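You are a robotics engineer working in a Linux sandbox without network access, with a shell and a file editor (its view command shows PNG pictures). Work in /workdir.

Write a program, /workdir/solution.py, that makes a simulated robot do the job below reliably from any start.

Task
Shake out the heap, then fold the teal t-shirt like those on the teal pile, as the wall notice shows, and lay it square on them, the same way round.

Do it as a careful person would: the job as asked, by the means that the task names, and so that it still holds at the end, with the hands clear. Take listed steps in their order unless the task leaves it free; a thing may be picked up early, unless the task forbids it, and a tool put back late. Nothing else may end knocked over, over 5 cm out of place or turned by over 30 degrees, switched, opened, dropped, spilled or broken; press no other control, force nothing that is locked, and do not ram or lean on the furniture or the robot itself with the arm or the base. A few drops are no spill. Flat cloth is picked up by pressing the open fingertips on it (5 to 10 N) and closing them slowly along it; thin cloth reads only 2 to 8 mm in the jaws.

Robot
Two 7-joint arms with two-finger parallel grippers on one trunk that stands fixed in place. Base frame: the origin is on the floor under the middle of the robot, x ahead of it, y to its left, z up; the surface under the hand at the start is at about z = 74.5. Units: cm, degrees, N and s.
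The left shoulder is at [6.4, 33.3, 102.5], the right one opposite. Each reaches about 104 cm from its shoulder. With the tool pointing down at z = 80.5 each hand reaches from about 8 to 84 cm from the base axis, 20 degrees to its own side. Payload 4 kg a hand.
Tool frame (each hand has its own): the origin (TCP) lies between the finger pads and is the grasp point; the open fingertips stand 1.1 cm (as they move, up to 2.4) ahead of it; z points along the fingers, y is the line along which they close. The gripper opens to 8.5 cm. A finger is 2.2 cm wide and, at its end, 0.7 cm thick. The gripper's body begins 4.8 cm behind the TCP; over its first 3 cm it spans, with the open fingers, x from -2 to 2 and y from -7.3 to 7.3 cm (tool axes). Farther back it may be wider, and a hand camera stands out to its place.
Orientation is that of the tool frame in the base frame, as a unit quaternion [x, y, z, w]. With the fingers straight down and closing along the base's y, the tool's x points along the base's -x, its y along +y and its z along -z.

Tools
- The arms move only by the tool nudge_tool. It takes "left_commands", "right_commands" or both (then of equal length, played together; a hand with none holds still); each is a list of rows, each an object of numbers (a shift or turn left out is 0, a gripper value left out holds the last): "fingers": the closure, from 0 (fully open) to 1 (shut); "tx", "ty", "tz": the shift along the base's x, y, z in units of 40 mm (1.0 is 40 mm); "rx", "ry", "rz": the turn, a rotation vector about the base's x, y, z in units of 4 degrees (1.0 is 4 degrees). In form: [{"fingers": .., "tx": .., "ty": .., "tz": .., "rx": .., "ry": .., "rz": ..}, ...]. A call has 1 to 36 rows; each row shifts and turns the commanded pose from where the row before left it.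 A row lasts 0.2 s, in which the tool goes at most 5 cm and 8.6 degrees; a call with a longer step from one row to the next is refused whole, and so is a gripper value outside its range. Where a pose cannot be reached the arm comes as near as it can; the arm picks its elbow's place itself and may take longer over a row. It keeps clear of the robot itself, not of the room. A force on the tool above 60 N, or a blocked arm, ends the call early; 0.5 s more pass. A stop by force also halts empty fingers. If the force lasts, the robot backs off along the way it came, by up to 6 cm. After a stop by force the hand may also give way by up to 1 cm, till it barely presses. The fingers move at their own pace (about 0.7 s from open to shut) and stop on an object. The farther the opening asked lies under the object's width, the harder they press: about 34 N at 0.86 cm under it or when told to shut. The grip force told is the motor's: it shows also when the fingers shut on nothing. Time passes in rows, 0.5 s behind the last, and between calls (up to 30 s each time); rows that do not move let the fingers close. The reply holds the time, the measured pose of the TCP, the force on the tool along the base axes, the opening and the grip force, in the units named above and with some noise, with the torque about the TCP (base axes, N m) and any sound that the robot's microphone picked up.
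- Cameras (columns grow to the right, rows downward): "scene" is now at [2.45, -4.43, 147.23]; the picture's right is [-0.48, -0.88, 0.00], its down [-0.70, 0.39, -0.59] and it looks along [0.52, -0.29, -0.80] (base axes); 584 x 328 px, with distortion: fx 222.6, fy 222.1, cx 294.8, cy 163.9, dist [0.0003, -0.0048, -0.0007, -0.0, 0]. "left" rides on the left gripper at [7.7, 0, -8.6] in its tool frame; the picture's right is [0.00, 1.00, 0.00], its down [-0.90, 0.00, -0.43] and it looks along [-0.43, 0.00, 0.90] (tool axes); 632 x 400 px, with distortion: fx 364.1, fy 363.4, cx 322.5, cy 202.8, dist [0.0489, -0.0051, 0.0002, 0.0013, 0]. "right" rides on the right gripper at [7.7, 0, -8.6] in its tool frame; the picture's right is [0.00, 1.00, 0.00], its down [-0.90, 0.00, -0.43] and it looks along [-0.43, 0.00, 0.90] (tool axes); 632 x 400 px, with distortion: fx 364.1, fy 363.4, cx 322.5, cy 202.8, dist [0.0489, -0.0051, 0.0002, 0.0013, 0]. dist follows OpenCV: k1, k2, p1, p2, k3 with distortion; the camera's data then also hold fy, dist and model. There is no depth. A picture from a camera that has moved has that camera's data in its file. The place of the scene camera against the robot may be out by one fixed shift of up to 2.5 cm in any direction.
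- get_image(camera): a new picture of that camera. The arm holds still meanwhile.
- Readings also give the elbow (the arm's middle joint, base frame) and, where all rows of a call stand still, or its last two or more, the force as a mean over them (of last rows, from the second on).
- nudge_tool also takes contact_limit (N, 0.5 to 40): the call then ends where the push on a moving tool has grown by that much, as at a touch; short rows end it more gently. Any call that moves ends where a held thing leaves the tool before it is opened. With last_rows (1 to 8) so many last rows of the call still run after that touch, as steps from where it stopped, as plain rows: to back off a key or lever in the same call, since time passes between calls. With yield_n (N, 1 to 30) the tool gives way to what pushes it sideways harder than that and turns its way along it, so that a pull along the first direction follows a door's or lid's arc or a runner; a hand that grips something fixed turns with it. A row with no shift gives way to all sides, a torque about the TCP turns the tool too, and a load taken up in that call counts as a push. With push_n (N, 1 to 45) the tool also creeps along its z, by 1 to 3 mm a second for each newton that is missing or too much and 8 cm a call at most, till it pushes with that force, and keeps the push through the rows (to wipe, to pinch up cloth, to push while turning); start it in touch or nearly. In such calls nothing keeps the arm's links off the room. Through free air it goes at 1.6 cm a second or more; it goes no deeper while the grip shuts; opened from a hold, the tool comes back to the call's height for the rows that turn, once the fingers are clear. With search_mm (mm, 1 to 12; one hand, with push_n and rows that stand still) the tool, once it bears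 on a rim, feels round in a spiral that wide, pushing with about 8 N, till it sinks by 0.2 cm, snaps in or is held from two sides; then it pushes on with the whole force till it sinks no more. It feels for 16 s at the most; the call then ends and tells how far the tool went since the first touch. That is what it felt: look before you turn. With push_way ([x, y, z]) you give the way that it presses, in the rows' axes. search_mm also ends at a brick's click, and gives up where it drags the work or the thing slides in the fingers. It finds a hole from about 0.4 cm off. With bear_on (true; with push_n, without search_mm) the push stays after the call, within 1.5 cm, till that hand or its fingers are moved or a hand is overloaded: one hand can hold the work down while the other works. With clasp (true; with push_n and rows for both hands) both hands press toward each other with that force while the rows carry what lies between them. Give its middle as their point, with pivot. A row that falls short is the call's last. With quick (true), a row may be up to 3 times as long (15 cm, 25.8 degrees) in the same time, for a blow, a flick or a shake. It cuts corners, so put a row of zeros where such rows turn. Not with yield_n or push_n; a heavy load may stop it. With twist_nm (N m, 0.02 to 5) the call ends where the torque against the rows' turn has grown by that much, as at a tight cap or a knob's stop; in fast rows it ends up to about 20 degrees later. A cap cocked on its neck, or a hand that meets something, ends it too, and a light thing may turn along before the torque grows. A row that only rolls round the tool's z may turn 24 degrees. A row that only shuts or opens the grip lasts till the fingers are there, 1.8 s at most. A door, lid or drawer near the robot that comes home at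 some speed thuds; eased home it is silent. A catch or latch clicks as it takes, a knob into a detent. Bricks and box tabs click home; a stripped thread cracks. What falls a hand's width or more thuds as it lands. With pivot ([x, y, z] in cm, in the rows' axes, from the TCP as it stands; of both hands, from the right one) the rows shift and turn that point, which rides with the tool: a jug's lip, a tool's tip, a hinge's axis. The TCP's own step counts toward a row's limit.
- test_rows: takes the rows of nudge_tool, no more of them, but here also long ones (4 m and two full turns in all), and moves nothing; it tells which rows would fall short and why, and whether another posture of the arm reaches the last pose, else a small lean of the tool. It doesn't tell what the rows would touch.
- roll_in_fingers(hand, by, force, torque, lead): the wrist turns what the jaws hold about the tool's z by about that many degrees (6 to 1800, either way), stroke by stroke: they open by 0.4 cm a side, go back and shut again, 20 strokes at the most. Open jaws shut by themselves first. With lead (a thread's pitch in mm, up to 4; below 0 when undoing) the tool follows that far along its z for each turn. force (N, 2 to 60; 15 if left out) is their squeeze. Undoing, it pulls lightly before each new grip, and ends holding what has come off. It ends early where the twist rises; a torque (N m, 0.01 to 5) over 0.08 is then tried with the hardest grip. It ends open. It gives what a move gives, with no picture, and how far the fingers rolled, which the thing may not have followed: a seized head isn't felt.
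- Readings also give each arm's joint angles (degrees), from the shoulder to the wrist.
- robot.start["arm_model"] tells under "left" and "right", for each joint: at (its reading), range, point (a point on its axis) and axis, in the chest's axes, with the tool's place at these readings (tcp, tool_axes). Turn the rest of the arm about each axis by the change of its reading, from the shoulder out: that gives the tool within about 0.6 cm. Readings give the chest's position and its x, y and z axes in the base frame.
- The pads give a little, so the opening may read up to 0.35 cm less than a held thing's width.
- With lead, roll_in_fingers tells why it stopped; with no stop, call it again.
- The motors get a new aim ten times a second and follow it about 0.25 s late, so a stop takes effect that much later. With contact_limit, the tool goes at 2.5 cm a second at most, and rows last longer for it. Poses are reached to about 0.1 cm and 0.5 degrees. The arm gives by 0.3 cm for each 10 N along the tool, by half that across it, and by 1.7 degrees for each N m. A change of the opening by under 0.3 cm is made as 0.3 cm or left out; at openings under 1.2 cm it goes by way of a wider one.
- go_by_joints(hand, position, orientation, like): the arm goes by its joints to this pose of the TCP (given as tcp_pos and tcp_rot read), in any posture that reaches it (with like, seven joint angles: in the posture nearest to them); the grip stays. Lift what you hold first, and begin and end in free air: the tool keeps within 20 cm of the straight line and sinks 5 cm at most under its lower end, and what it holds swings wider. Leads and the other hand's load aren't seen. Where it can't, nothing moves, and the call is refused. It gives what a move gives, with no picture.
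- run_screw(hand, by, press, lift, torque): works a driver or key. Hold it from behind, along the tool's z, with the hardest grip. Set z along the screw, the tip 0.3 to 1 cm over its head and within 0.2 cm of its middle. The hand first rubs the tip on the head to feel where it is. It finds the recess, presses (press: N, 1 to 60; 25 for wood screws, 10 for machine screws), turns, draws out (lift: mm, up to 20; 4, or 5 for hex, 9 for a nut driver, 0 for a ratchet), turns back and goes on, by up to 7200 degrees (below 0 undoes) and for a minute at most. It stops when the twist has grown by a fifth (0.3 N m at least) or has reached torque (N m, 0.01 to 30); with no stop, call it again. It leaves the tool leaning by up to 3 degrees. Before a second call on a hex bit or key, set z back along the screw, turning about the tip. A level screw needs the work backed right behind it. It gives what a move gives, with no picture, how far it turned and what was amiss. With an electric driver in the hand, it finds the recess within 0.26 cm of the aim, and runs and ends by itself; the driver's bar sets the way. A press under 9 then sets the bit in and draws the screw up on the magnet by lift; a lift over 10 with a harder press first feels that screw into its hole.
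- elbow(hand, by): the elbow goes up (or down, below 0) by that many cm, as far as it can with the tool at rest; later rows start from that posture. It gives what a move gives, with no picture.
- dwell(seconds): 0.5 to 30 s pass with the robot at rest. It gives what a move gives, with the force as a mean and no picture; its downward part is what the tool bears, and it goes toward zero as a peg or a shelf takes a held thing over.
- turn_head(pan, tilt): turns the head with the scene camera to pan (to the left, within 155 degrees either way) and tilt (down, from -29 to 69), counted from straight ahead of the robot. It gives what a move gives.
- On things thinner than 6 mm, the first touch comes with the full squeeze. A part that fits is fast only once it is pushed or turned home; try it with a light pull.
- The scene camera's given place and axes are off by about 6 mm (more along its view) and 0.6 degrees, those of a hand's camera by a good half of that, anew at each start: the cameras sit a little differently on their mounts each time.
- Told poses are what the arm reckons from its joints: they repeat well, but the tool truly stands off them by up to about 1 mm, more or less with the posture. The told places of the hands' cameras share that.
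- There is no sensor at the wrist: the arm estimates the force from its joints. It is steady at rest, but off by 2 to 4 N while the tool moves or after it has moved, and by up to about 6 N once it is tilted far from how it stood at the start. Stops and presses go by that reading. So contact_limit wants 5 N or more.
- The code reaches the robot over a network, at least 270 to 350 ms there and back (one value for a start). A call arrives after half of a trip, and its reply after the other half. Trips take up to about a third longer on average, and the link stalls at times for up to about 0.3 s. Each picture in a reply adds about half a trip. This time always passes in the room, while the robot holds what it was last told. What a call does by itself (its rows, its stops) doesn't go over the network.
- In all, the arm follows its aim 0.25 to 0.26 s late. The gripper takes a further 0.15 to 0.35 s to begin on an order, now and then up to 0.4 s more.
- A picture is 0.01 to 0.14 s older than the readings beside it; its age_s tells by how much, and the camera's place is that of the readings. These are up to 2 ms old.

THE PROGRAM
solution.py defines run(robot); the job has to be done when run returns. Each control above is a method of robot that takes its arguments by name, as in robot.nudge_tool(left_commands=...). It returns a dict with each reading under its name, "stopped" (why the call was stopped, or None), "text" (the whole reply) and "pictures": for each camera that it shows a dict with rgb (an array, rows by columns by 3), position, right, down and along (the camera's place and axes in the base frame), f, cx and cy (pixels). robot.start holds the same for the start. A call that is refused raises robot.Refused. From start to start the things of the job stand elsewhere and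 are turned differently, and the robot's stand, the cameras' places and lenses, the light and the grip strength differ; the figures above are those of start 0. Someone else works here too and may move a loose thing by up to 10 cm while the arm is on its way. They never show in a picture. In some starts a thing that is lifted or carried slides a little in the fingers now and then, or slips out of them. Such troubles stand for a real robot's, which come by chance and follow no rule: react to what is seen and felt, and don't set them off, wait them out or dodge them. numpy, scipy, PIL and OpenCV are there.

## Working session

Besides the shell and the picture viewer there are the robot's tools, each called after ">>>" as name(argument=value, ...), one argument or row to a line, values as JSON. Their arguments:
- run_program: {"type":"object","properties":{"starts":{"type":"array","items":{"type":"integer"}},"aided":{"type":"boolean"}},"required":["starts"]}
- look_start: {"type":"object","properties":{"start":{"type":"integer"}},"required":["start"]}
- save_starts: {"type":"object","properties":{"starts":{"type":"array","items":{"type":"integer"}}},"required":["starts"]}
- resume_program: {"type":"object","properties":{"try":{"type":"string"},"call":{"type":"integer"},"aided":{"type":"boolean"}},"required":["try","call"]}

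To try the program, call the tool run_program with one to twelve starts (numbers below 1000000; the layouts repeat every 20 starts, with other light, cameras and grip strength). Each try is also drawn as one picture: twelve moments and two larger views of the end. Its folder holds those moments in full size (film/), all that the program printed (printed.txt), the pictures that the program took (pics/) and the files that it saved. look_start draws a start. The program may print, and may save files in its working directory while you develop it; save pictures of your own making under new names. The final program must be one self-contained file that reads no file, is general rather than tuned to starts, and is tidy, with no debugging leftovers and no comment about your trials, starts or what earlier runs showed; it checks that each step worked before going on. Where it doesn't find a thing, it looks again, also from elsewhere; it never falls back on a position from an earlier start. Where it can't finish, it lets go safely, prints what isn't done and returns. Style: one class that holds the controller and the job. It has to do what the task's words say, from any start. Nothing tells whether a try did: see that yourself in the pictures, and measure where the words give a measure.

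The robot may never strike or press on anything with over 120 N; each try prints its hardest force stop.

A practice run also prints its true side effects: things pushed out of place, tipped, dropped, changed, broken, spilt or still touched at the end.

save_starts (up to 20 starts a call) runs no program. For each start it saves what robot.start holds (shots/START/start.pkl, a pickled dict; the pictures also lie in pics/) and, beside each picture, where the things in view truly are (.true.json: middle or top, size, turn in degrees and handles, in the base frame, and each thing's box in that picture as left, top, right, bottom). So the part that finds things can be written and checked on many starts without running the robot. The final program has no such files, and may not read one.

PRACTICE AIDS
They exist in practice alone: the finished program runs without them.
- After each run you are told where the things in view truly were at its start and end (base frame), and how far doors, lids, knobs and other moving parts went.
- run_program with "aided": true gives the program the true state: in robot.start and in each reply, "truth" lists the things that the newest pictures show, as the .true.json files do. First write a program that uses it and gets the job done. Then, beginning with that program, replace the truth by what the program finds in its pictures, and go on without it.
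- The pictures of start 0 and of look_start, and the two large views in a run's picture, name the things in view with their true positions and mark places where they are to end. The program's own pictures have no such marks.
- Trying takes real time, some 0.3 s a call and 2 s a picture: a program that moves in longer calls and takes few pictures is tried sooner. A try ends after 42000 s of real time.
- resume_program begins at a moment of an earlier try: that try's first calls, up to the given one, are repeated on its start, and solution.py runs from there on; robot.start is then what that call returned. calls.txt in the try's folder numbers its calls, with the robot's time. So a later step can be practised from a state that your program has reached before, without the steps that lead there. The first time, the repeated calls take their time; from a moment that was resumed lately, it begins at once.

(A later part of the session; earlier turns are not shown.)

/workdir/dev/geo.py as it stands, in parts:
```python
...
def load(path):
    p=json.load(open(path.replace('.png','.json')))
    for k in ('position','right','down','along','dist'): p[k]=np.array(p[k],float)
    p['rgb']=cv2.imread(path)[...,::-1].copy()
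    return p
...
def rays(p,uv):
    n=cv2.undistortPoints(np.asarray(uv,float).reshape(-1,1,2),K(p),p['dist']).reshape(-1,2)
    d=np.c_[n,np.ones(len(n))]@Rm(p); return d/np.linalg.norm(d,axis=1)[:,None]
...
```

View /workdir/dev/o.png

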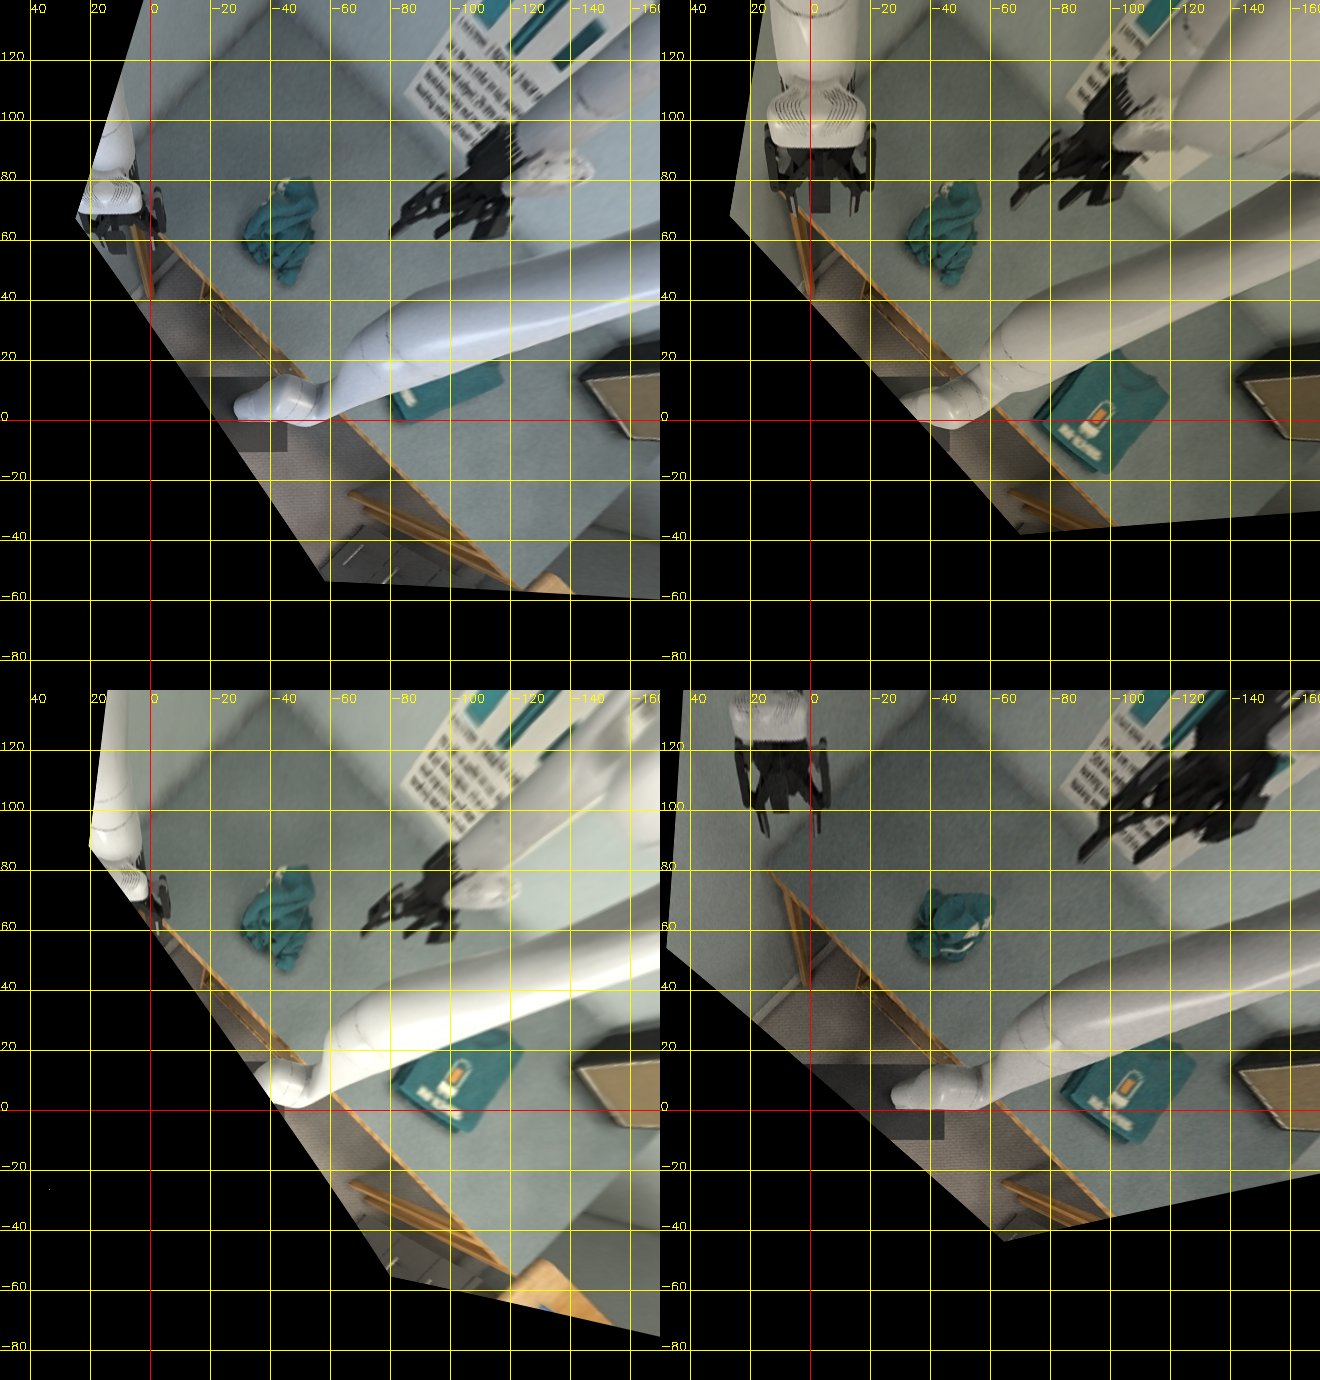

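```bash
cd /workdir; python3 -c "
import sys; sys.path.insert(0,'dev')
from geo import *
p=load('shots/14/pics/000_scene.png')
V=np.array([.7071,-.7071,0]);U=np.array([-.7071,-.7071,0])
for uv in [(318,33),(410,40),(314,95),(400,104)]:
    d=rays(p,[uv])[0]; P=p['position']+d*(122-p['position']@V)/(d@V); print(P,P@U)
"
cat > solution.py <<'E'
import numpy as np, time, os, sys
from scipy.spatial.transform import Rotation as Rot
V=np.array([.7071,-.7071,0]);U=np.array([-.7071,-.7071,0]);Z=np.array([0,0,1.])
def T(u,v,z): return U*u+V*v+Z*z
def frame(z,x):
    z=np.array(z,float); z/=np.linalg.norm(z); x=np.array(x,float); x=x-z*(x@z); x/=np.linalg.norm(x)
    return Rot.from_matrix(np.array([x,np.cross(z,x),z]).T)
def run(robot):
    print(os.getcwd(), os.listdir('.'), sys.path, [m for m in dir(robot) if not m.startswith('_')])
    st={'r':robot.start}
    def go(h,p,R):
        r=st['r']; p0=np.array(r[h+'_tcp_pos']); R0=Rot.from_quat(r[h+'_tcp_rot'])
        d=np.array(p)-p0; w=np.degrees((R*R0.inv()).as_rotvec())
        n=int(max(np.linalg.norm(d)/4.5,np.linalg.norm(w)/8,1))+1
        rows=[dict(tx=d[0]/n/4,ty=d[1]/n/4,tz=d[2]/n/4,rx=w[0]/n/4,ry=w[1]/n/4,rz=w[2]/n/4)]*n
        t=time.time()
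        r=robot.nudge_tool(**{h+'_commands':rows}); st['r']=r
        print('---',h,np.round(p,1),n,'real',time.time()-t, list(r.get('pictures',{}).keys())); print(r['text'])
    def pic(c):
        t=time.time(); r=robot.get_image(camera=c); print('pic',c,time.time()-t,list(r.keys()),r['text'])
    # camera looks at the notice
    go('right',T(8,92,98),frame(V*np.cos(.44)+Z*np.sin(.44),Z))
    pic('right')
    go('right',T(20,70,110),frame(-Z,-V))
    go('right',T(67,72,112),frame(-Z*np.cos(.44)-V*np.sin(.44),-V))
    pic('right')
    go('right',T(67,62,100),frame(-Z*np.cos(.44)-V*np.sin(.44),-V))
    pic('right')
    r=robot.turn_head(pan=-45,tilt=45); print(r['text'], r.get('pictures',{}).keys())
    pic('scene')
    for pan in (10,70,-110,150):
        r=robot.turn_head(pan=pan,tilt=35)
        pic('scene')
E
```

```text
[ 97.84595838 -74.68975085 109.73703383] -16.373754347229738
[  71.88706585 -100.64864339  110.00490929] 20.337311475329116
[ 97.97589905 -74.55981018  80.69038489] -16.557516437957563
[  69.13098716 -103.40472208   81.51712888] 24.234957962941806
```

>>> run_program(
  starts=[0],
)

```text
start 0: the program ran to its end; ended at 32 s after 17 calls; force stops 0; side effects: none; picture: runs/003_start0/film.png
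truly, at the start (base frame, cm): teal t-shirt middle [60.8, -42.1, 78.9], its own corners (two of the hem, then the upper outer ends) [[53.6, -36.0, 74.9], [62.9, -41.5, 74.7], [46.3, -45.3, 75.7], [60.2, -33.0, 74.6]], the middle of its top edge [66.3, -52.1, 75.0], 12% lying open
truly, at the end (base frame, cm): teal t-shirt middle [60.8, -42.1, 78.9], its own corners (two of the hem, then the upper outer ends) [[53.6, -36.0, 74.9], [62.9, -41.5, 74.7], [46.3, -45.3, 75.7], [60.2, -33.0, 74.6]], the middle of its top edge [66.3, -52.1, 75.0], 12% lying open
uld meet the other arm; short by 3.5 cm and 8.0 degrees)
right joints allow a turn about the tool's z of: [210.0, 0.0]
chest position: [0.01, 0.0, 102.49]
chest axes: [[1.0, 0.0, 0.0], [0.0, 1.0, 0.0], [0.0, 0.0, 1.0]]
head pan, tilt: [-28.8, 53.6]
pic right 2.0504863262176514 ['stopped', 'text', 'taken', 'pictures'] taken
--- right [ -3.5 -91.2 100. ] 17 real 3.373122453689575 []
t: 14.4
left_tcp_pos: [37.62, -0.03, 105.45]
left_tcp_rot: [0.0, 1.0, 0.0, 0.0]
left_ft_force: [0.1, -0.2, 0.1]
left_ft_torque: [0.02, -0.02, 0.01]
left_finger_gap: 8.52
left_gripper_force: 0.0
left_joint angles: [52.9, 20.5, 10.1, 79.7, -3.5, 80.1, 137.2]
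left_elbow: [15.4, 21.5, 141.91]
right_tcp_pos: [53.17, -68.39, 101.33]
right_tcp_rot: [0.332, -0.588, 0.682, 0.283]
right_ft_force: [3.3, 5.0, 1.6]
right_ft_torque: [0.22, -0.02, -0.55]
right_finger_gap: 8.52
right_gripper_force: 0.0
right_joint angles: [38.3, 94.3, 89.4, 110.1, -163.4, -12.0, 31.7]
right_elbow: [39.59, -7.91, 98.71]
right hand out of reach, approached as far as the arm can: row 1 (row 1: the arm would meet the other arm; short by 3.6 cm and 8.0 degrees)
right joints allow a turn about the tool's z of: [210.0, 0.0]
chest position: [0.01, 0.0, 102.49]
chest axes: [[1.0, 0.0, 0.0], [0.0, 1.0, 0.0], [0.0, 0.0, 1.0]]
head pan, tilt: [-28.8, 53.6]
pic right 2.0190510749816895 ['stopped', 'text', 'taken', 'pictures'] taken
t: 16.5
left_tcp_pos: [37.62, -0.03, 105.45]
left_tcp_rot: [0.0, 1.0, 0.0, 0.0]
left_ft_force: [0.1, -0.1, 0.2]
left_ft_torque: [0.0, -0.02, 0.02]
left_finger_gap: 8.52
left_gripper_force: 0.2
left_joint angles: [52.9, 20.5, 10.1, 79.7, -3.5, 80.1, 137.2]
left_elbow: [15.4, 21.5, 141.91]
right_tcp_pos: [53.17, -68.39, 101.33]
right_tcp_rot: [0.332, -0.588, 0.682, 0.283]
right_ft_force: [3.4, 4.9, 1.5]
right_ft_torque: [0.22, -0.02, -0.57]
right_finger_gap: 8.52
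right_gripper_force: 0.1
right_joint angles: [38.3, 94.3, 89.4, 110.1, -163.4, -12.0, 31.7]
right_elbow: [39.59, -7.91, 98.71]
chest position: [0.01, 0.0, 102.49]
chest axes: [[1.0, 0.0, 0.0], [0.0, 1.0, 0.0], [0.0, 0.0, 1.0]]
head pan, tilt: [-44.9, 45.0] dict_keys([])
pic scene 1.4421229362487793 ['stopped', 'text', 'taken', 'pictures'] taken
pic scene 2.276026964187622 ['stopped', 'text', 'taken', 'pictures'] taken
pic scene 2.2384350299835205 ['stopped', 'text', 'taken', 'pictures'] taken
pic scene 3.301100492477417 ['stopped', 'text', 'taken', 'pictures'] taken
pic scene 2.067568302154541 ['stopped', 'text', 'taken', 'pictures'] taken
```

```bash
cd /workdir; ls -R runs/003_start0; cat runs/003_start0/calls.txt; head -c 5000 runs/003_start0/printed.txt
```

```text
runs/003_start0:
calls.txt
film
film.png
pics
printed.txt
solution.py

runs/003_start0/film:
00_0s.png
01_9s.png
02_9s.png
03_14s.png
04_17s.png
05_20s.png
06_20s.png
07_22s.png
08_26s.png
09_31s.png
10_31s.png
11_32s.png

runs/003_start0/pics:
000_left.json
000_left.png
000_right.json
000_right.png
000_scene.json
000_scene.png
003_right.json
003_right.png
006_right.json
006_right.png
009_right.json
009_right.png
011_scene.json
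011_scene.png
013_scene.json
013_scene.png
015_scene.json
015_scene.png
017_scene.json
017_scene.png
019_scene.json
019_scene.png
1 9.0 s nudge_tool
2 9.5 s get_image
3 11.6 s nudge_tool
4 12.7 s nudge_tool
5 13.1 s get_image
6 14.4 s nudge_tool
7 14.8 s get_image
8 16.5 s turn_head
9 16.9 s get_image
10 19.1 s turn_head
11 19.5 s get_image
12 21.8 s turn_head
13 22.2 s get_image
14 25.8 s turn_head
15 26.2 s get_image
16 30.9 s turn_head
17 31.2 s get_image
--- right [ 59.4 -70.7  98. ] 20 real 18.576506853103638 []
t: 9.0
left_tcp_pos: [37.63, -0.03, 105.45]
left_tcp_rot: [0.0, 1.0, 0.0, 0.0]
left_ft_force: [-0.1, -0.2, 0.2]
left_ft_torque: [0.03, -0.05, 0.02]
left_finger_gap: 8.52
left_gripper_force: 0.0
left_joint angles: [52.9, 20.5, 10.1, 79.7, -3.5, 80.1, 137.2]
left_elbow: [15.4, 21.5, 141.91]
right_tcp_pos: [57.27, -69.51, 99.3]
right_tcp_rot: [0.473, -0.367, 0.74, 0.306]
right_ft_force: [4.0, 5.2, 1.3]
right_ft_torque: [0.17, 0.16, -0.83]
right_finger_gap: 8.52
right_gripper_force: 0.1
right_joint angles: [32.1, 126.0, 103.4, 117.8, -175.6, 16.5, 36.3]
right_elbow: [35.2, -16.19, 77.21]
right hand out of reach, approached as far as the arm can: row 18 (row 18: joint 2, 5 at its end (1 is at the shoulder); short by 0.5 cm and 4.0 degrees)
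right joints allow a turn about the tool's z of: [210.0, -140.0]
chest position: [0.01, 0.0, 102.49]
chest axes: [[1.0, 0.0, 0.0], [0.0, 1.0, 0.0], [0.0, 0.0, 1.0]]
head pan, tilt: [-28.8, 53.6]
pic right 2.570908308029175 ['stopped', 'text', 'taken', 'pictures'] taken
--- right [ 35.4 -63.6 110. ] 21 real 5.8154566287994385 []
t: 11.6
left_tcp_pos: [37.63, -0.02, 105.44]
left_tcp_rot: [0.0, 1.0, 0.0, 0.0]
left_ft_force: [0.0, -0.2, 0.1]
left_ft_torque: [0.02, -0.04, 0.01]
left_finger_gap: 8.52
left_gripper_force: 0.1
left_joint angles: [52.9, 20.5, 10.1, 79.7, -3.5, 80.1, 137.2]
left_elbow: [15.4, 21.5, 141.91]
right_tcp_pos: [53.16, -68.39, 101.34]
right_tcp_rot: [0.332, -0.588, 0.681, 0.282]
right_ft_force: [3.4, 5.0, 1.6]
right_ft_torque: [0.24, -0.02, -0.57]
right_finger_gap: 8.52
right_gripper_force: 0.0
right_joint angles: [38.3, 94.2, 89.4, 110.1, -163.3, -12.0, 31.7]
right_elbow: [39.59, -7.91, 98.71]
right hand out of reach, approached as far as the arm can: row 5 (row 5: the arm would meet the other arm; short by 1.2 cm and 8.0 degrees)
right joints allow a turn about the tool's z of: [210.0, 0.0]
chest position: [0.01, 0.0, 102.49]
chest axes: [[1.0, 0.0, 0.0], [0.0, 1.0, 0.0], [0.0, 0.0, 1.0]]
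head pan, tilt: [-28.8, 53.6]
--- right [  3.5 -98.3 112. ] 17 real 3.2910969257354736 []
t: 12.7
left_tcp_pos: [37.62, -0.03, 105.45]
left_tcp_rot: [0.0, 1.0, 0.0, 0.0]
left_ft_force: [0.2, -0.3, 0.3]
left_ft_torque: [0.03, -0.01, 0.02]
left_finger_gap: 8.52
left_gripper_force: 0.0
left_joint angles: [52.9, 20.5, 10.1, 79.7, -3.5, 80.1, 137.2]
left_elbow: [15.4, 21.5, 141.91]
right_tcp_pos: [53.17, -68.39, 101.33]
right_tcp_rot: [0.332, -0.588, 0.682, 0.283]
right_ft_force: [3.4, 5.0, 1.7]
right_ft_torque: [0.25, -0.02, -0.57]
right_finger_gap: 8.52
right_gripper_force: 0.0
right_joint angles: [38.3, 94.3, 89.4, 110.1, -163.4, -12.0, 31.7]
right_elbow: [39.59, -7.91, 98.71]
right hand out of reach, approached as far as the arm can: row 1 (row 1: the arm would meet the other arm; short by 3.5 cm and 8.0 degrees)
right joints allow a turn about the tool's z of: [210.0, 0.0]
chest position: [0.01, 0.0, 102.49]
chest axes: [[1.0, 0.0, 0.0], [0.0, 1.0, 0.0], [0.0, 0.0, 1.0]]
head pan, tilt: [-28.8, 53.6]
pic right 2.0504863262176514 ['stopped', 'text', 'taken', 'pictures'] taken
--- right [ -3.5 -91.2 100. ] 17 real 3.373122453689575 []
t: 14.4
left_tcp_pos: [37.62, -0.03, 105.45]
left_tcp_rot: [0.0, 1.0, 0.0, 0.0]
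left_ft_force: [0.1, -0.2, 0.1]
left_ft_torque: [0.02, -0.02, 0.01]
left_finger_gap: 8.52
left_gripper_force: 0.0
left_joint angles: [52.9, 20.5, 10.1, 79.7, -3.5, 80.1, 137.2]
left_elbow: [15.4, 21.5, 141.91]
right_tcp_pos: [53.17, -68.39, 101.33]
right_tcp_rot: [0.332, -0.588, 0.682, 0.283]
right_ft_force: [3.3, 5.0, 1.6]
right_ft_torque: [0.22, -0.02, -0.55]
right_finger_gap: 8.52
right_gripper_force: 0.0
right_joint angles: [38.3, 94.3, 89.4, 110.1, -163.4, -12.0, 31.7]
right_elbow: [39.59, -7.91, 98.71]
right hand out of reach, approached as far as the arm can: row 1 (row 1: the arm would meet the other arm; short by 3.6 cm and 8.0 degrees)
right joints allow a turn about the tool's z of: [210.0, 0.0]
chest position: [0.01, 0.0, 102.49]
chest axes: [[1.0, 0.0, 0.0], [0.0, 1.0, 0.0], [0.0, 0.0, 1.0]]
head pan, tilt: [-28.8, 53.6]
pic right 2.0190510749816895 ['stopped', 'text', 'taken', 'pictures'] taken
t: 16.5
left_tcp_pos: [37.62, -0.03, 105.45]
left_tcp_rot: [0.0, 1.0, 0.0, 0.0]
left_ft_force: [0.1, -0.1, 0.2]
left_ft_torque: [0.0, -0.02, 0.02]
left_finger_gap: 8.52
left_gripper_force: 0.2
left_joint angles: [52.9, 20.5, 10.1, 79.7, -3.5, 80.1, 137.2]
left_elbow: [15.4, 21.5, 141.91]
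right_tcp_pos: [53.17, -68.39, 101.33]
righ
```

View /workdir/runs/003_start0/film.png

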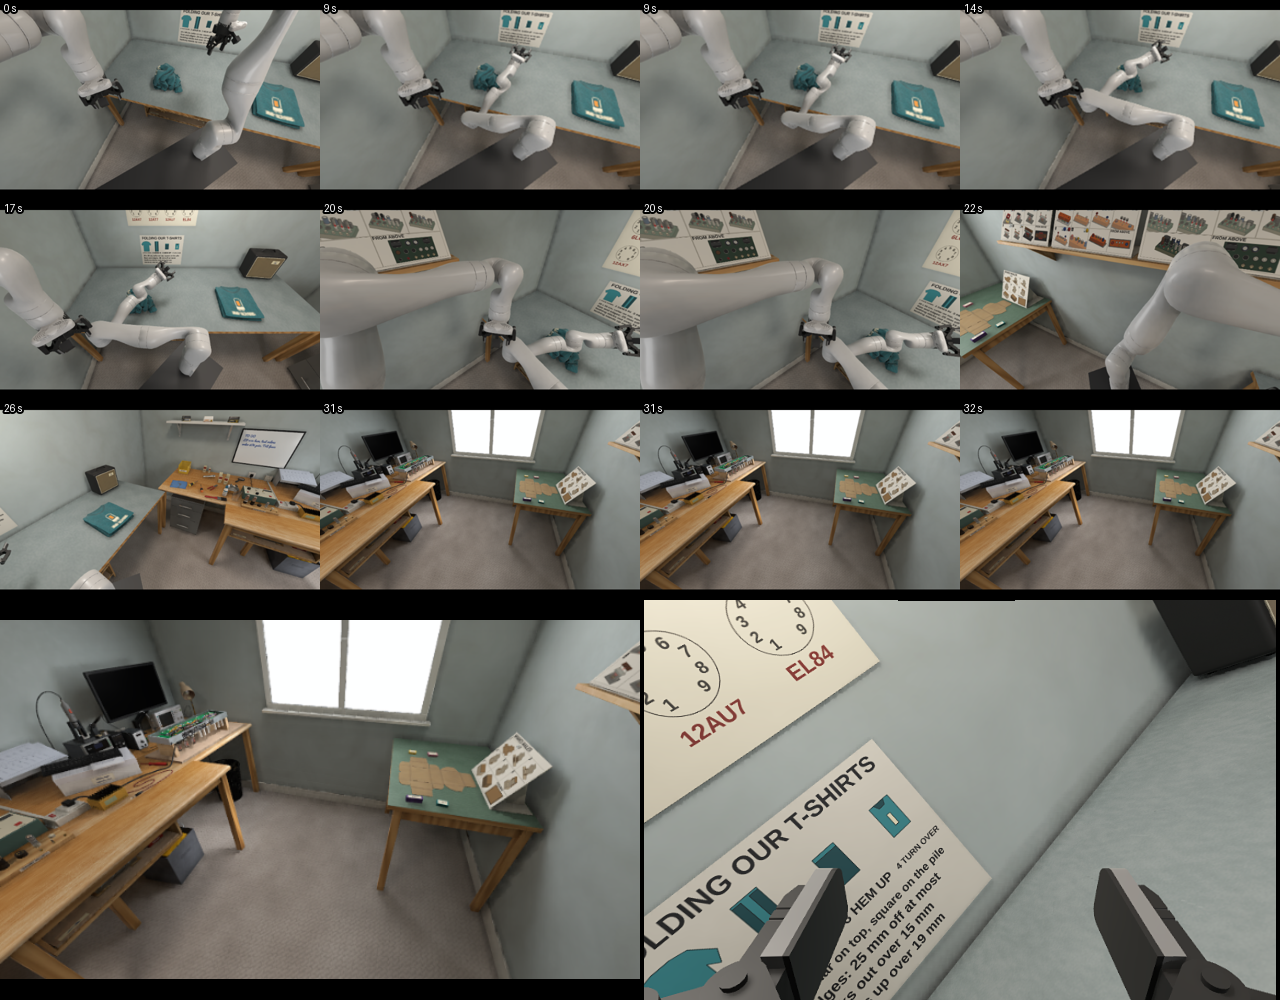

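```bash
cd /workdir; python3 -c "
import cv2,numpy as np
a=cv2.imread('runs/003_start0/pics/003_right.png'); b=cv2.imread('runs/003_start0/pics/011_scene.png')
cv2.imwrite('dev/o.png',np.vstack([cv2.resize(a,(1168,740),interpolation=cv2.INTER_CUBIC),cv2.resize(b,None,fx=2,fy=2,interpolation=cv2.INTER_CUBIC)]))"
```

```text
(no output)
```

View /workdir/dev/o.png

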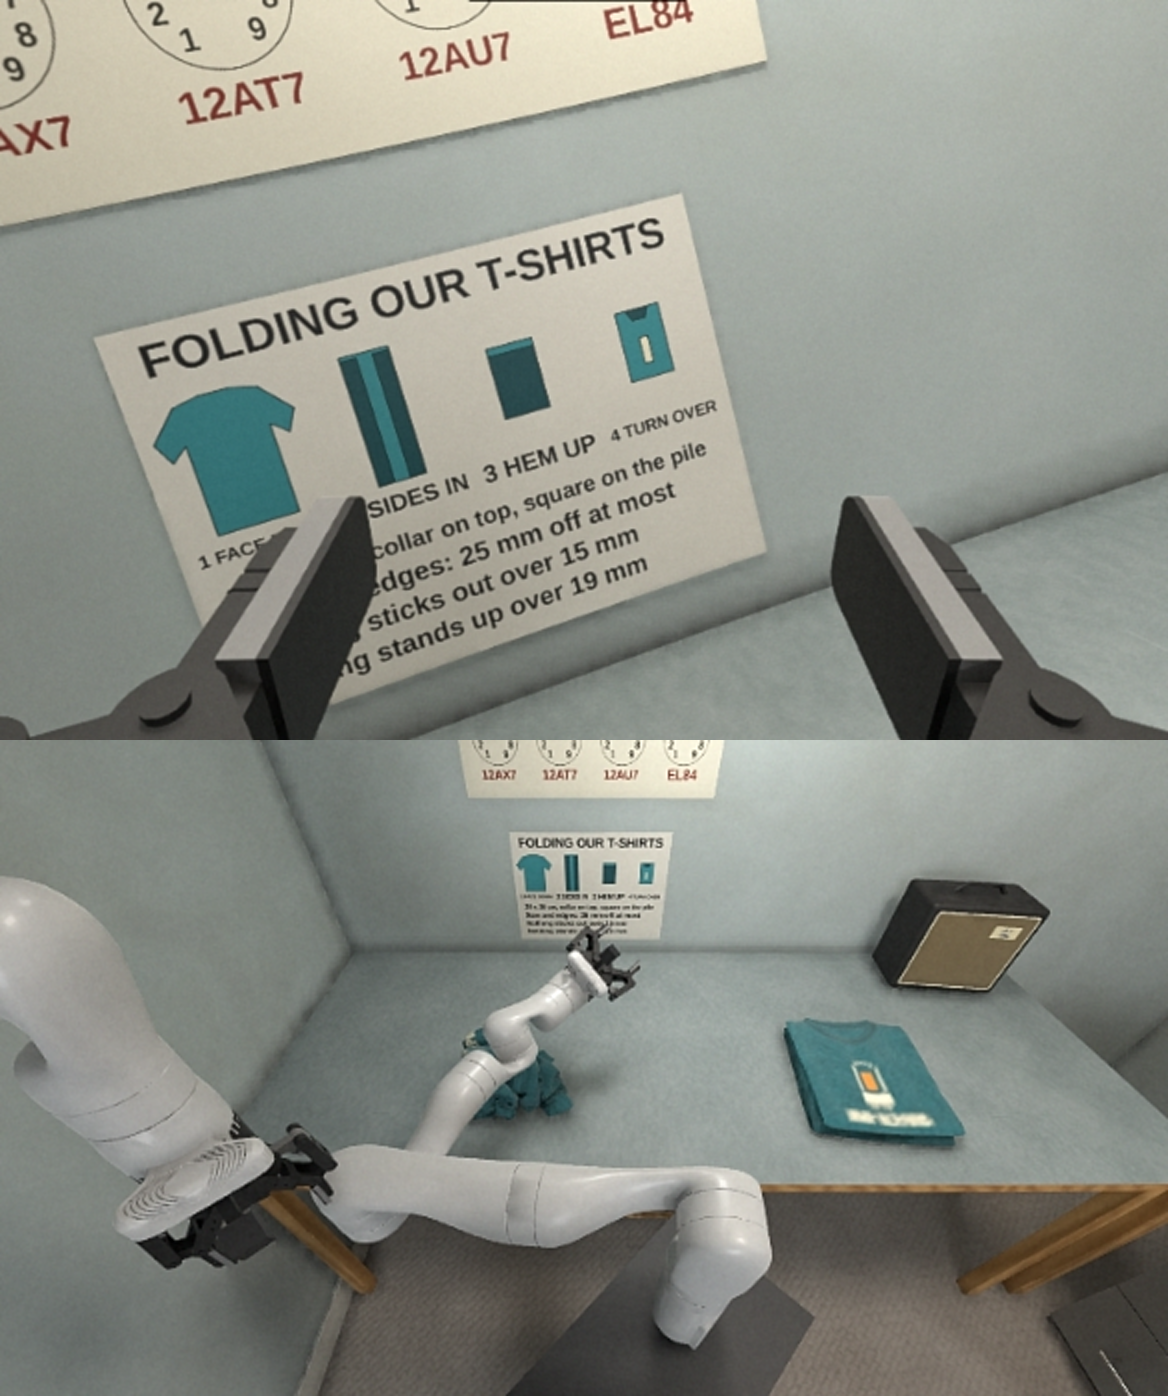

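```bash
cd /workdir; cat > dev/kin.py <<'E'
import numpy as np, pickle
from scipy.spatial.transform import Rotation as Rot
V=np.array([.70711,-.70711,0]);U=np.array([-.70711,-.70711,0]);Z=np.array([0,0,1.])
def T(u,v,z): return U*u+V*v+Z*z
def toT(p): p=np.asarray(p,float); return np.stack([p@U,p@V,p[...,2]],-1)
def frame(z,x):
    z=np.array(z,float); z/=np.linalg.norm(z); x=np.array(x,float); x=x-z*(x@z); x/=np.linalg.norm(x)
    return np.array([x,np.cross(z,x),z]).T
def tool(az,tilt,roll=0):
    """fingers lean by tilt toward table azimuth az (0 = +u, 90 = +v); camera on top"""
    a,t=np.radians([az,tilt]); h=U*np.cos(a)+V*np.sin(a)
    R=frame(h*np.sin(t)-Z*np.cos(t),h*np.cos(t)+Z*np.sin(t))
    return R@Rot.from_rotvec([0,0,np.radians(roll)]).as_matrix()
def rod(a,t):
    K=np.array([[0,-a[2],a[1]],[a[2],0,-a[0]],[-a[1],a[0],0]]); return np.eye(3)+np.sin(t)*K+(1-np.cos(t))*K@K
class Arm:
    def __init__(s,start,h):
        m=start['arm_model'][h]; c=np.array(start['chest position'])
        s.q0=np.array(m['at']); s.lim=np.array(m['range']); s.P=np.array(m['point'])+c; s.A=np.array(m['axis']); s.A/=np.linalg.norm(s.A,axis=1)[:,None]
        s.tcp=np.array(m['tcp'])+c; s.R=np.array(m['tool_axes']).T; s.sh=s.P[1]
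    def fk(s,q):
        R=np.eye(3); t=np.zeros(3); P=[];A=[]
        for p,a,d in zip(s.P,s.A,np.radians(q-s.q0)):
            P.append(R@p+t); A.append(R@a); r=rod(a,d); t=t+R@(p-r@p); R=R@r
        return R@s.tcp+t,R@s.R,np.array(P),np.array(A)
    def ik(s,p,R,q,n=60,up=0.5):
        q=np.array(q,float)
        for i in range(n):
            p1,R1,P,A=s.fk(q)
            e=np.r_[p-p1,30*Rot.from_matrix(R@R1.T).as_rotvec()]
            J=np.r_[np.cross(A,p1-P).T,30*A.T]
            Ji=J.T@np.linalg.inv(J@J.T+4*np.eye(6))
            g=np.zeros(7); g[:3]=np.cross(A[:3],P[3]-P[:3])[:,2]*0.01*up*(i<n-10)
            d=Ji@e+g-Ji@(J@g); d*=min(1,.3/np.abs(d).max())
            q=np.clip(q+np.degrees(d),s.lim[:,0],s.lim[:,1])
        p1,R1,P,A=s.fk(q)
        return q,np.linalg.norm(p-p1),np.degrees(np.linalg.norm(Rot.from_matrix(R@R1.T).as_rotvec())),P
E
python3 -c "
import sys; sys.path.insert(0,'dev')
from kin import *
np.set_printoptions(precision=1,suppress=True,linewidth=150)
s=pickle.load(open('shots/0/start.pkl','rb'))
R=Arm(s,'right');L=Arm(s,'left')
p,r,P,A=R.fk(np.array([38.3, 94.3, 89.4, 110.1, -163.4, -12.0, 31.7])); print(p,Rot.from_matrix(r).as_quat(),P[3])
print(toT(L.sh),toT(R.sh))
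for a in (L,R):
    print(np.linalg.norm(a.P[3]-a.P[1]),np.linalg.norm(a.P[5]-a.P[3]),np.linalg.norm(a.tcp-a.P[5]))
for u,v,tilt in [(-28,74,45),(-28,78,60),(-28,68,30),(-45,72,45),(0,70,45),(25,50,30),(25,58,45)]:
    az=np.degrees(np.arctan2(v+19,u+28)); q,e,er,P=L.ik(T(u,v,76),tool(az,tilt),[50,50,0,50,0,60,-60]); print(u,v,tilt,q,round(e,2),round(er,2),toT(P[3]))
for u,v,tilt in [(-45,100,45),(67,90,0),(67,90,20),(20,55,0),(20,110,30),(-10,73,0)]:
    az=np.degrees(np.arctan2(v-28,u-19)); q,e,er,P=R.ik(T(u,v,76),tool(az,tilt),[-40,30,0,70,0,60,60]); print(u,v,tilt,q,round(e,2),round(er,2),toT(P[3]))
for i in range(20):
    s=pickle.load(open(f'shots/{i}/start.pkl','rb')); print(i,np.array(s['left_joint angles']),np.array(s['right_joint angles']),s['chest position'])
"
```

```text
[ 53.2 -68.4 101.4] [ 0.3 -0.6  0.7  0.3] [39.6 -7.9 98.7]
[-28.1 -19.  102.5] [ 19.6  27.8 102.5]
42.07848975426757 31.44441126814112 30.95000161550883
42.07863234469486 31.441280190221267 30.950008077543362
-28 74 45 [43.5 81.9 -5.1 28.   7.1 25.2 -2.3] 0.0 0.0 [-29.2  22.5 108.5]
-28 78 60 [ 43.2  86.6  -6.4  29.3  25.5   4.5 -19.1] 0.0 0.0 [-29.5  22.9 105.1]
-28 68 30 [44.  78.6 -2.9 26.2  3.1 45.2 -0.4] 0.0 0.0 [-28.8  22.1 110.8]
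-45 72 45 [33.  81.  -4.6 30.2  6.6 23.9 -2.3] 0.0 0.0 [-36.8  21.4 109.2]
0 70 45 [60.7 82.5 -6.9 26.8  9.6 26.  -3.2] 0.0 0.0 [-16.8  21.2 108.1]
25 50 30 [80.7 78.  -6.8 27.9  8.  44.2 -2.1] 0.0 0.0 [ -4.   14.6 111.3]
25 58 45 [ 77.2  82.8 -10.   26.3  14.2  26.4  -5. ] 0.0 0.0 [ -5.8  16.5 107.9]
-45 100 45 [ -4.1  94.8  19.9   2.  -19.3  42.3  -0.7] 5.89 4.43 [-7.9 59.6 98.7]
67 90 0 [-84.3  88.   44.9   2.  -45.1  92.4  -3.6] 7.82 6.81 [ 46.3  59.7 103.5]
67 90 20 [-79.3  68.9  10.3  44.8 -12.4  47.    5.5] 0.0 0.0 [ 41.7  59.8 117.5]
20 55 0 [-44.1  32.4   4.1 138.8 -14.    9.2  14.2] 0.0 0.0 [ 19.3  50.2 138. ]
20 110 30 [-43.   68.8   7.6  49.6 -11.6  32.1   6.4] 0.0 0.0 [ 18.3  66.8 117.6]
-10 73 0 [-10.7  49.8   3.   86.4  -3.4  43.9   2.9] 0.0 0.0 [  1.4  54.5 129.6]
0 [ 52.9  20.5  10.1  79.7  -3.5  80.1 137.2] [ -23.2   20.4   23.9   76.8   -8.1   84.6 -133.5] [0.01, 0.0, 102.49]
1 [ 46.6  21.   -0.7  67.7   0.2  91.3 132.7] [  26.7   13.6   62.5   88.3  -12.1   85.4 -143.9] [-0.01, 0.01, 102.48]
2 [ 38.9  48.4  -1.7  28.9   1.4 102.7 140.2] [ -77.8  -19.8  -43.7  116.8  -13.8   78.1 -141.3] [-0.01, -0.0, 102.47]
3 [ 38.2  47.4  -1.9  30.4   1.4 102.2 140.8] [  38.3   11.1   68.3   91.5  -10.4   84.4 -149.3] [-0.02, -0.01, 102.47]
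4 [ 36.3  44.6  -2.2  35.1   1.6 100.3 142.4] [  -2.2   30.5   41.6   73.4  -19.8   83.  -138. ] [-0.0, 0.0, 102.49]
5 [ 47.1  27.3  -8.7  55.7   4.   97.3 125.7] [  -7.3   12.9   31.1   95.6   -7.    73.5 -140.4] [0.0, -0.01, 102.49]
6 [ 46.1  35.6   2.5  53.6  -1.4  90.9 135.9] [  26.3   13.5   62.3   82.2  -11.9   91.4 -144.9] [-0.0, -0.01, 102.48]
7 [ 34.3  40.8  -0.6  43.8   0.5  95.4 145.3] [  -4.3   14.2   33.5   76.4   -7.8   91.6 -143.3] [-0.02, 0.01, 102.49]
8 [ 57.4  22.6  15.   78.1  -5.9  80.1 137.4] [ -21.2   16.2   20.7   82.9   -5.7   81.9 -138. ] [-0.0, 0.01, 102.48]
9 [ 54.1  22.4  10.1  79.5  -3.9  78.4 136. ] [ -14.5   12.5   24.7   97.2   -5.5   71.5 -139.5] [0.01, -0.0, 102.49]
10 [ 50.6  21.8   4.6  67.1  -1.7  91.2 133.6] [ -24.3    0.7    7.6   94.4   -0.1   84.9 -148.1] [-0.0, -0.01, 102.48]
11 [ 50.9  26.7  -1.3  56.2   0.6  97.  128.1] [  25.    14.2   55.9   94.8  -12.    77.3 -147.2] [-0.01, -0.01, 102.49]
12 [ 48.2  21.1   2.9  81.9  -1.1  77.  134.9] [ -19.    14.5   22.6   91.2   -5.7   75.4 -137.5] [-0.01, 0.01, 102.49]
13 [ 47.2  21.    0.2  71.3  -0.2  87.4 132.9] [   7.9   16.1   46.3   83.2  -11.6   85.5 -141.9] [0.0, -0.02, 102.47]
14 [ 37.7  47.8  -3.2  27.    2.5 105.2 140.9] [ -16.9    6.3   21.6   94.1   -2.3   80.1 -141.2] [-0.01, 0.02, 102.49]
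15 [ 44.8  26.6 -11.7  57.2   5.2  96.6 125.4] [  28.8   16.5   64.2   89.8  -14.9   83.  -143.7] [-0.02, -0.01, 102.49]
16 [ 48.6  20.    3.9  66.4  -1.4  93.6 134.9] [   0.7    6.    34.3   85.7   -3.4   89.4 -146.5] [-0.02, -0.0, 102.5]
17 [ 49.7  22.6   3.   78.   -1.2  79.5 133.3] [  28.2   15.3   63.7   87.6  -13.7   85.6 -144.2] [0.03, -0.0, 102.47]
18 [ 45.1  20.7  -2.5  67.7   0.9  91.7 132.6] [  26.2   15.2   61.3   84.2  -13.2   88.2 -145.3] [0.0, -0.0, 102.49]
19 [ 55.1  23.5  10.1  76.9  -4.1  80.  134.9] [  28.8   17.2   64.3   92.1  -15.7   80.5 -143. ] [0.02, 0.01, 102.49]
```

```bash
cd /workdir; cat > dev/lib.py <<'E'
import sys, time, json
sys.path.insert(0,'/workdir/dev')
from kin import *
from geo import *
np.set_printoptions(precision=1,suppress=True,linewidth=160)
H=('left','right')
SH={'left':np.array([-28.1,-19]),'right':np.array([19.6,27.8])}
def az_of(h,p): return np.degrees(np.arctan2(p[1]-SH[h][1],p[0]-SH[h][0]))
class Ctl:
    """pose = [u,v,z,az,tilt,roll]"""
    def __init__(s,robot):
        s.r=robot; s.last=robot.start; s.P={}; s.t0=time.time()
        for h in H: s.sync(h)
    def sync(s,h):
        p=toT(s.last[h+'_tcp_pos']); R=Rot.from_quat(s.last[h+'_tcp_rot']).as_matrix()
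        z=toT(R[:,2]); tilt=np.degrees(np.arccos(-z[2])); az=np.degrees(np.arctan2(z[1],z[0]))
        nat=az_of(h,p)
        if tilt<2: az=nat; tilt=0
        az=nat+(az-nat+180)%360-180
        if abs(az-nat)>120: az=nat+(az-nat)%360-180; tilt=-tilt
        M=tool(az,tilt).T@R; roll=np.degrees(np.arctan2(M[1,0],M[0,0]))
        s.P[h]=np.r_[p,az,tilt,roll]
    def state(s,tag=''):
        r=s.last
        o=f"[{r['t']:.1f}|{time.time()-s.t0:.0f}] {tag}"
        for h in H: o+=f"\n   {h[0]} {toT(r[h+'_tcp_pos'])} F{toT(r[h+'_ft_force'])} gap {r[h+'_finger_gap']} q{np.round(r[h+'_joint angles']).astype(int)}"
        for l in r['text'].split('\n'):
            if not l.startswith(('t:','left_','right_','chest','head pan')) and 'allow a turn' not in l: o+='\n   ! '+l
        print(o,flush=True)
    def rows(s,h,poses,fingers=None):
        p0=np.array(s.last[h+'_tcp_pos']); R0=Rot.from_quat(s.last[h+'_tcp_rot']).as_matrix(); out=[]
        for i,P in enumerate(poses):
            p=T(*P[:3]); R=tool(*P[3:]); d=(p-p0)/4; w=np.degrees(Rot.from_matrix(R@R0.T).as_rotvec())/4
            row=dict(zip(('tx','ty','tz','rx','ry','rz'),map(float,np.r_[d,w])))
            if fingers is not None: row['fingers']=float(fingers[i])
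            out.append(row); p0,R0=p,R
        return out
    def play(s,tr,fing=None,tag='',**kw):
        n=len(next(iter(tr.values())))
        for i in range(0,n,36):
            a={h+'_commands':s.rows(h,tr[h][i:i+36],None if not fing or h not in fing else fing[h][i:i+36]) for h in tr}
            s.last=s.r.nudge_tool(**a,**kw)
            bad=s.last['stopped'] or 'out of reach' in s.last['text']
            for h in tr:
                s.P[h]=np.array(tr[h][min(n,i+36)-1],float)
                if bad: s.sync(h)
            if bad: break
        s.state(tag); return not bad
    def full(s,h,P,prev):
        P=list(P)
        if len(P)==3: P+=list(prev[3:])
        if P[3] is None: P[3]=az_of(h,P)
        return np.array(P,float)
    def move(s,left=None,right=None,step=4.0,turn=7.0,grip=None,tag='',**kw):
        W={h:w for h,w in zip(H,(left,right)) if w is not None}
        for h in W:
            w=W[h] if np.ndim(W[h][0]) or isinstance(W[h][0],(list,tuple)) else [W[h]]
            o=[s.P[h]]
            for P in w: o.append(s.full(h,P,o[-1]))
            W[h]=o
        tr={h:[] for h in W}
        for k in range(len(next(iter(W.values())))-1):
            n=1
            for h in W:
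                a,b=W[h][k],W[h][k+1]
                Rs=[tool(*(a+(b-a)*t)[3:]) for t in np.linspace(0,1,9)]
                ang=max(np.degrees(Rot.from_matrix(x@y.T).magnitude()) for x,y in zip(Rs,Rs[1:]))*8
                n=max(n,int(np.ceil(max(np.linalg.norm((b-a)[:3])/step,ang/turn))))
            for h in W: tr[h]+=[W[h][k]+(W[h][k+1]-W[h][k])*(i+1)/n for i in range(n)]
        n=len(next(iter(tr.values())))
        return s.play(tr,None if grip is None else {h:[grip]*n for h in tr},tag,**kw)
    def grip(s,hands,f,n=1,f0=0,tag='grip',**kw):
        hands=[hands] if isinstance(hands,str) else hands
        s.last=s.r.nudge_tool(**{h+'_commands':[{'fingers':float(f0+(f-f0)*(i+1)/n)} for i in range(n)] for h in hands},**kw); s.state(tag)
    def posture(s,h,P):
        P=s.full(h,P,s.P[h]); az=az_of(h,P)
        like=[135-az if h=='left' else az-135,35,0,90,0,50,P[5] if h=='left' else -P[5]]
        s.last=s.r.go_by_joints(hand=h,position=list(map(float,T(*P[:3]))),orientation=list(map(float,Rot.from_matrix(tool(*P[3:])).as_quat())),like=list(map(float,like)))
        s.P[h]=P; s.state('posture')
    def head(s,pan,tilt): s.last=s.r.turn_head(pan=pan,tilt=tilt)
    def wait(s,t): s.last=s.r.dwell(seconds=t); s.state('wait')
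    def pic(s,c):
        r=s.r.get_image(camera=c); s.truth=r.get('truth')
        if s.truth: s.show_truth(s.truth)
        return r['pictures'][c]
    def show_truth(s,tr):
        for t in (tr['things'] if isinstance(tr,dict) else tr):
            if 'own_corners' in t: print('   truth',toT(t['own_corners']).round(1).tolist(),'neck',toT(t['neck']),'open',t['lies_open'],'top',t['top_z'],'c',toT(t['centre']),{k:v for k,v in t.items() if k not in('own_corners','neck','lies_open','top_z','centre','corners','box','name')})
            else: print('   truth',t)
E
cat > dev/mont.py <<'E'
import sys,glob,cv2,numpy as np,os
# usage: mont.py run cols scale [filter substrings]
run=glob.glob('/workdir/runs/'+sys.argv[1]+'*')[0]; cols=int(sys.argv[2]); sc=float(sys.argv[3]); f=sys.argv[4:]
fs=sorted(glob.glob(run+'/pics/*.png'))
fs=[x for x in fs if (any(k in os.path.basename(x) for k in f) if f else not os.path.basename(x).startswith('000'))]
ims=[]
for x in fs:
    a=cv2.imread(x); b=np.zeros((400,632,3),np.uint8); b[:a.shape[0],:a.shape[1]]=a
    b=cv2.resize(b,None,fx=sc,fy=sc,interpolation=cv2.INTER_AREA if sc<1 else cv2.INTER_CUBIC); cv2.putText(b,os.path.basename(x)[:-4],(3,14),0,.5,(0,255,255),1); ims.append(b)
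ims+=[ims[0]*0]*(-len(ims)%cols)
cv2.imwrite('/workdir/dev/o.png',np.vstack([np.hstack(ims[i:i+cols]) for i in range(0,len(ims),cols)])); print(len(fs))
E
cat > solution.py <<'E'
import sys; sys.path.insert(0,'/workdir/dev')
from lib import *
def run(robot):
    c=Ctl(robot); print(c.P)
    c.head(-45,42)
    c.move(left=[-35,25,110,None,0,0],right=[20,75,110,None,0,0])
    c.move(right=[4,92,103,100,100,0]); c.pic('right')
    c.move(right=[[20,75,115,None,25,0],[67,72,115,90,25,0]]); c.pic('right'); c.pic('scene')
    c.move(right=[67,66,98,90,25,0]); c.pic('right')
    c.move(right=[[42,72,95,0,60,0],[42,72,81,0,75,0]]); c.pic('right')
    c.move(right=[[35,72,100,60,25,0],[-11,72,110,90,25,0]]); c.pic('right')
    c.move(right=[-11,73,95,None,0,0])
    c.move(right=[-11,73,82],step=2)
    c.grip('right',1,4); c.wait(0.5)
    c.move(right=[-11,73,110]); c.pic('scene')
    c.move(right=[-11,70,160,None,80,0]); c.head(-35,25); c.pic('scene')
    c.wait(2); c.pic('scene')
E
```

```text
(no output)
```

>>> run_program(
  starts=[0],
  aided=true,
)

```text
start 0: the program ran to its end; ended at 59 s after 24 calls; force stops 0; side effects: shop tee is still touched; picture: runs/004_start0/film.png
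truly, at the start (base frame, cm): teal t-shirt middle [60.8, -42.1, 78.9], its own corners (two of the hem, then the upper outer ends) [[53.6, -36.0, 74.9], [62.9, -41.5, 74.7], [46.3, -45.3, 75.7], [60.2, -33.0, 74.6]], the middle of its top edge [66.3, -52.1, 75.0], 12% lying open
truly, at the end (base frame, cm): teal t-shirt middle [63.6, -41.6, 145.0], its own corners (two of the hem, then the upper outer ends) [[61.4, -40.9, 134.1], [63.7, -42.3, 145.3], [61.9, -48.4, 127.5], [62.5, -34.5, 122.7]], the middle of its top edge [73.0, -40.2, 130.0], 8% lying open
10.   83.7  75. ] open 0.12 top 88.9 c [-13.2  72.8  78.9] {}
   truth {'name': 'folded teal t-shirt', 'centre': [7.6, -100.7, 75.4], 'size': [28.6, 37.2, 2.0], 'yaw': -142.0, 'tilt': 0, 'foot_top_z': [74.1, 76.7]}
   truth {'name': 'folded teal t-shirt', 'centre': [7.4, -100.3, 77.4], 'size': [28.6, 37.2, 2.0], 'yaw': -139.0, 'tilt': 0, 'foot_top_z': [76.5, 78.4]}
[35.5|88] 
   l [-35.   25.  110.1] F[0.4 0.  0.9] gap 8.52 q[ 61  20  39  75 -12  89  12]
   r [-10.9  72.  109.9] F[-0.6 -0.3 -0.3] gap 8.52 q[ -34   25  -51   80 -138  -74  114]
   truth [[-12.4, 63.4, 74.9], [-15.1, 73.8, 74.7], [-0.7, 64.8, 75.7], [-19.2, 65.9, 74.6]] neck [-10.   83.7  75. ] open 0.12 top 88.9 c [-13.2  72.8  78.9] {}
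[38.3|97] 
   l [-35.   25.  110.1] F[ 0.1 -0.4  0.7] gap 8.52 q[ 61  20  39  75 -12  89  12]
   r [-11.   72.9  95. ] F[0.9 0.4 1.8] gap 8.52 q[ -39   48  -58   72 -140  -80  153]
[40.6|131] 
   l [-35.   25.  110.1] F[-0.2 -0.1  0.6] gap 8.52 q[ 61  20  39  75 -12  89  12]
   r [-11.1  73.   82.1] F[0.1 0.6 2. ] gap 8.52 q[ -38   56  -52   82 -133  -64  147]
[45.4|310] grip
   l [-35.   25.  110.1] F[-0.1 -0.3  0.5] gap 8.52 q[ 61  20  39  75 -12  89  12]
   r [-10.9  73.   82. ] F[-0.2  0.4  1.6] gap 1.32 q[ -38   56  -52   82 -133  -64  147]
[46.8|369] wait
   l [-35.   25.  110.1] F[-0.1 -0.2  0.6] gap 8.52 q[ 61  20  39  75 -12  89  12]
   r [-11.  73.  82.] F[-0.2  0.4  1.9] gap 1.32 q[ -38   56  -52   82 -133  -64  147]
[49.2|460] 
   l [-35.   25.  110.1] F[-0.6 -0.1  1.2] gap 8.52 q[ 61  20  39  75 -12  89  12]
   r [-11.   73.  110.1] F[ 1.2  0.9 -0.8] gap 1.32 q[ -33   43  -60   49 -143 -103  160]
   truth [[-5.7, 65.4, 83.8], [-7.1, 71.6, 92.4], [-2.1, 75.7, 74.6], [-18.8, 65.1, 74.6]] neck [-13.7  83.4  74.7] open 0.11 top 113.7 c [-11.9  73.7  91.4] {}
[53.3|595] 
   l [-35.   25.  110.1] F[ 0.3 -0.3  0.8] gap 8.52 q[ 61  20  39  75 -12  89  12]
   r [-11.  70. 160.] F[-4.5  1.3 -0.9] gap 1.32 q[ -84   14 -111   49 -134  -58  161]
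   truth [[-14.4, 72.3, 134.1], [-15.1, 74.9, 145.3], [-9.4, 78.0, 127.5], [-19.7, 68.5, 122.7]] neck [-23.1  80.  130. ] open 0.09 top 164.1 c [-15.6  74.4 145. ] {}
[58.4|758] wait
   l [-35.   25.  110.1] F[ 0.4 -0.3  0.8] gap 8.52 q[ 61  20  39  75 -12  89  12]
   r [-11.   70.  159.9] F[-4.6  1.2 -0.8] gap 1.32 q[ -84   14 -111   49 -134  -58  161]
   truth [[-14.5, 72.3, 134.1], [-15.1, 75.0, 145.3], [-9.6, 78.1, 127.5], [-19.8, 68.6, 122.7]] neck [-23.2  80.  130. ] open 0.08 top 164.1 c [-15.6  74.4 145. ] {}
```

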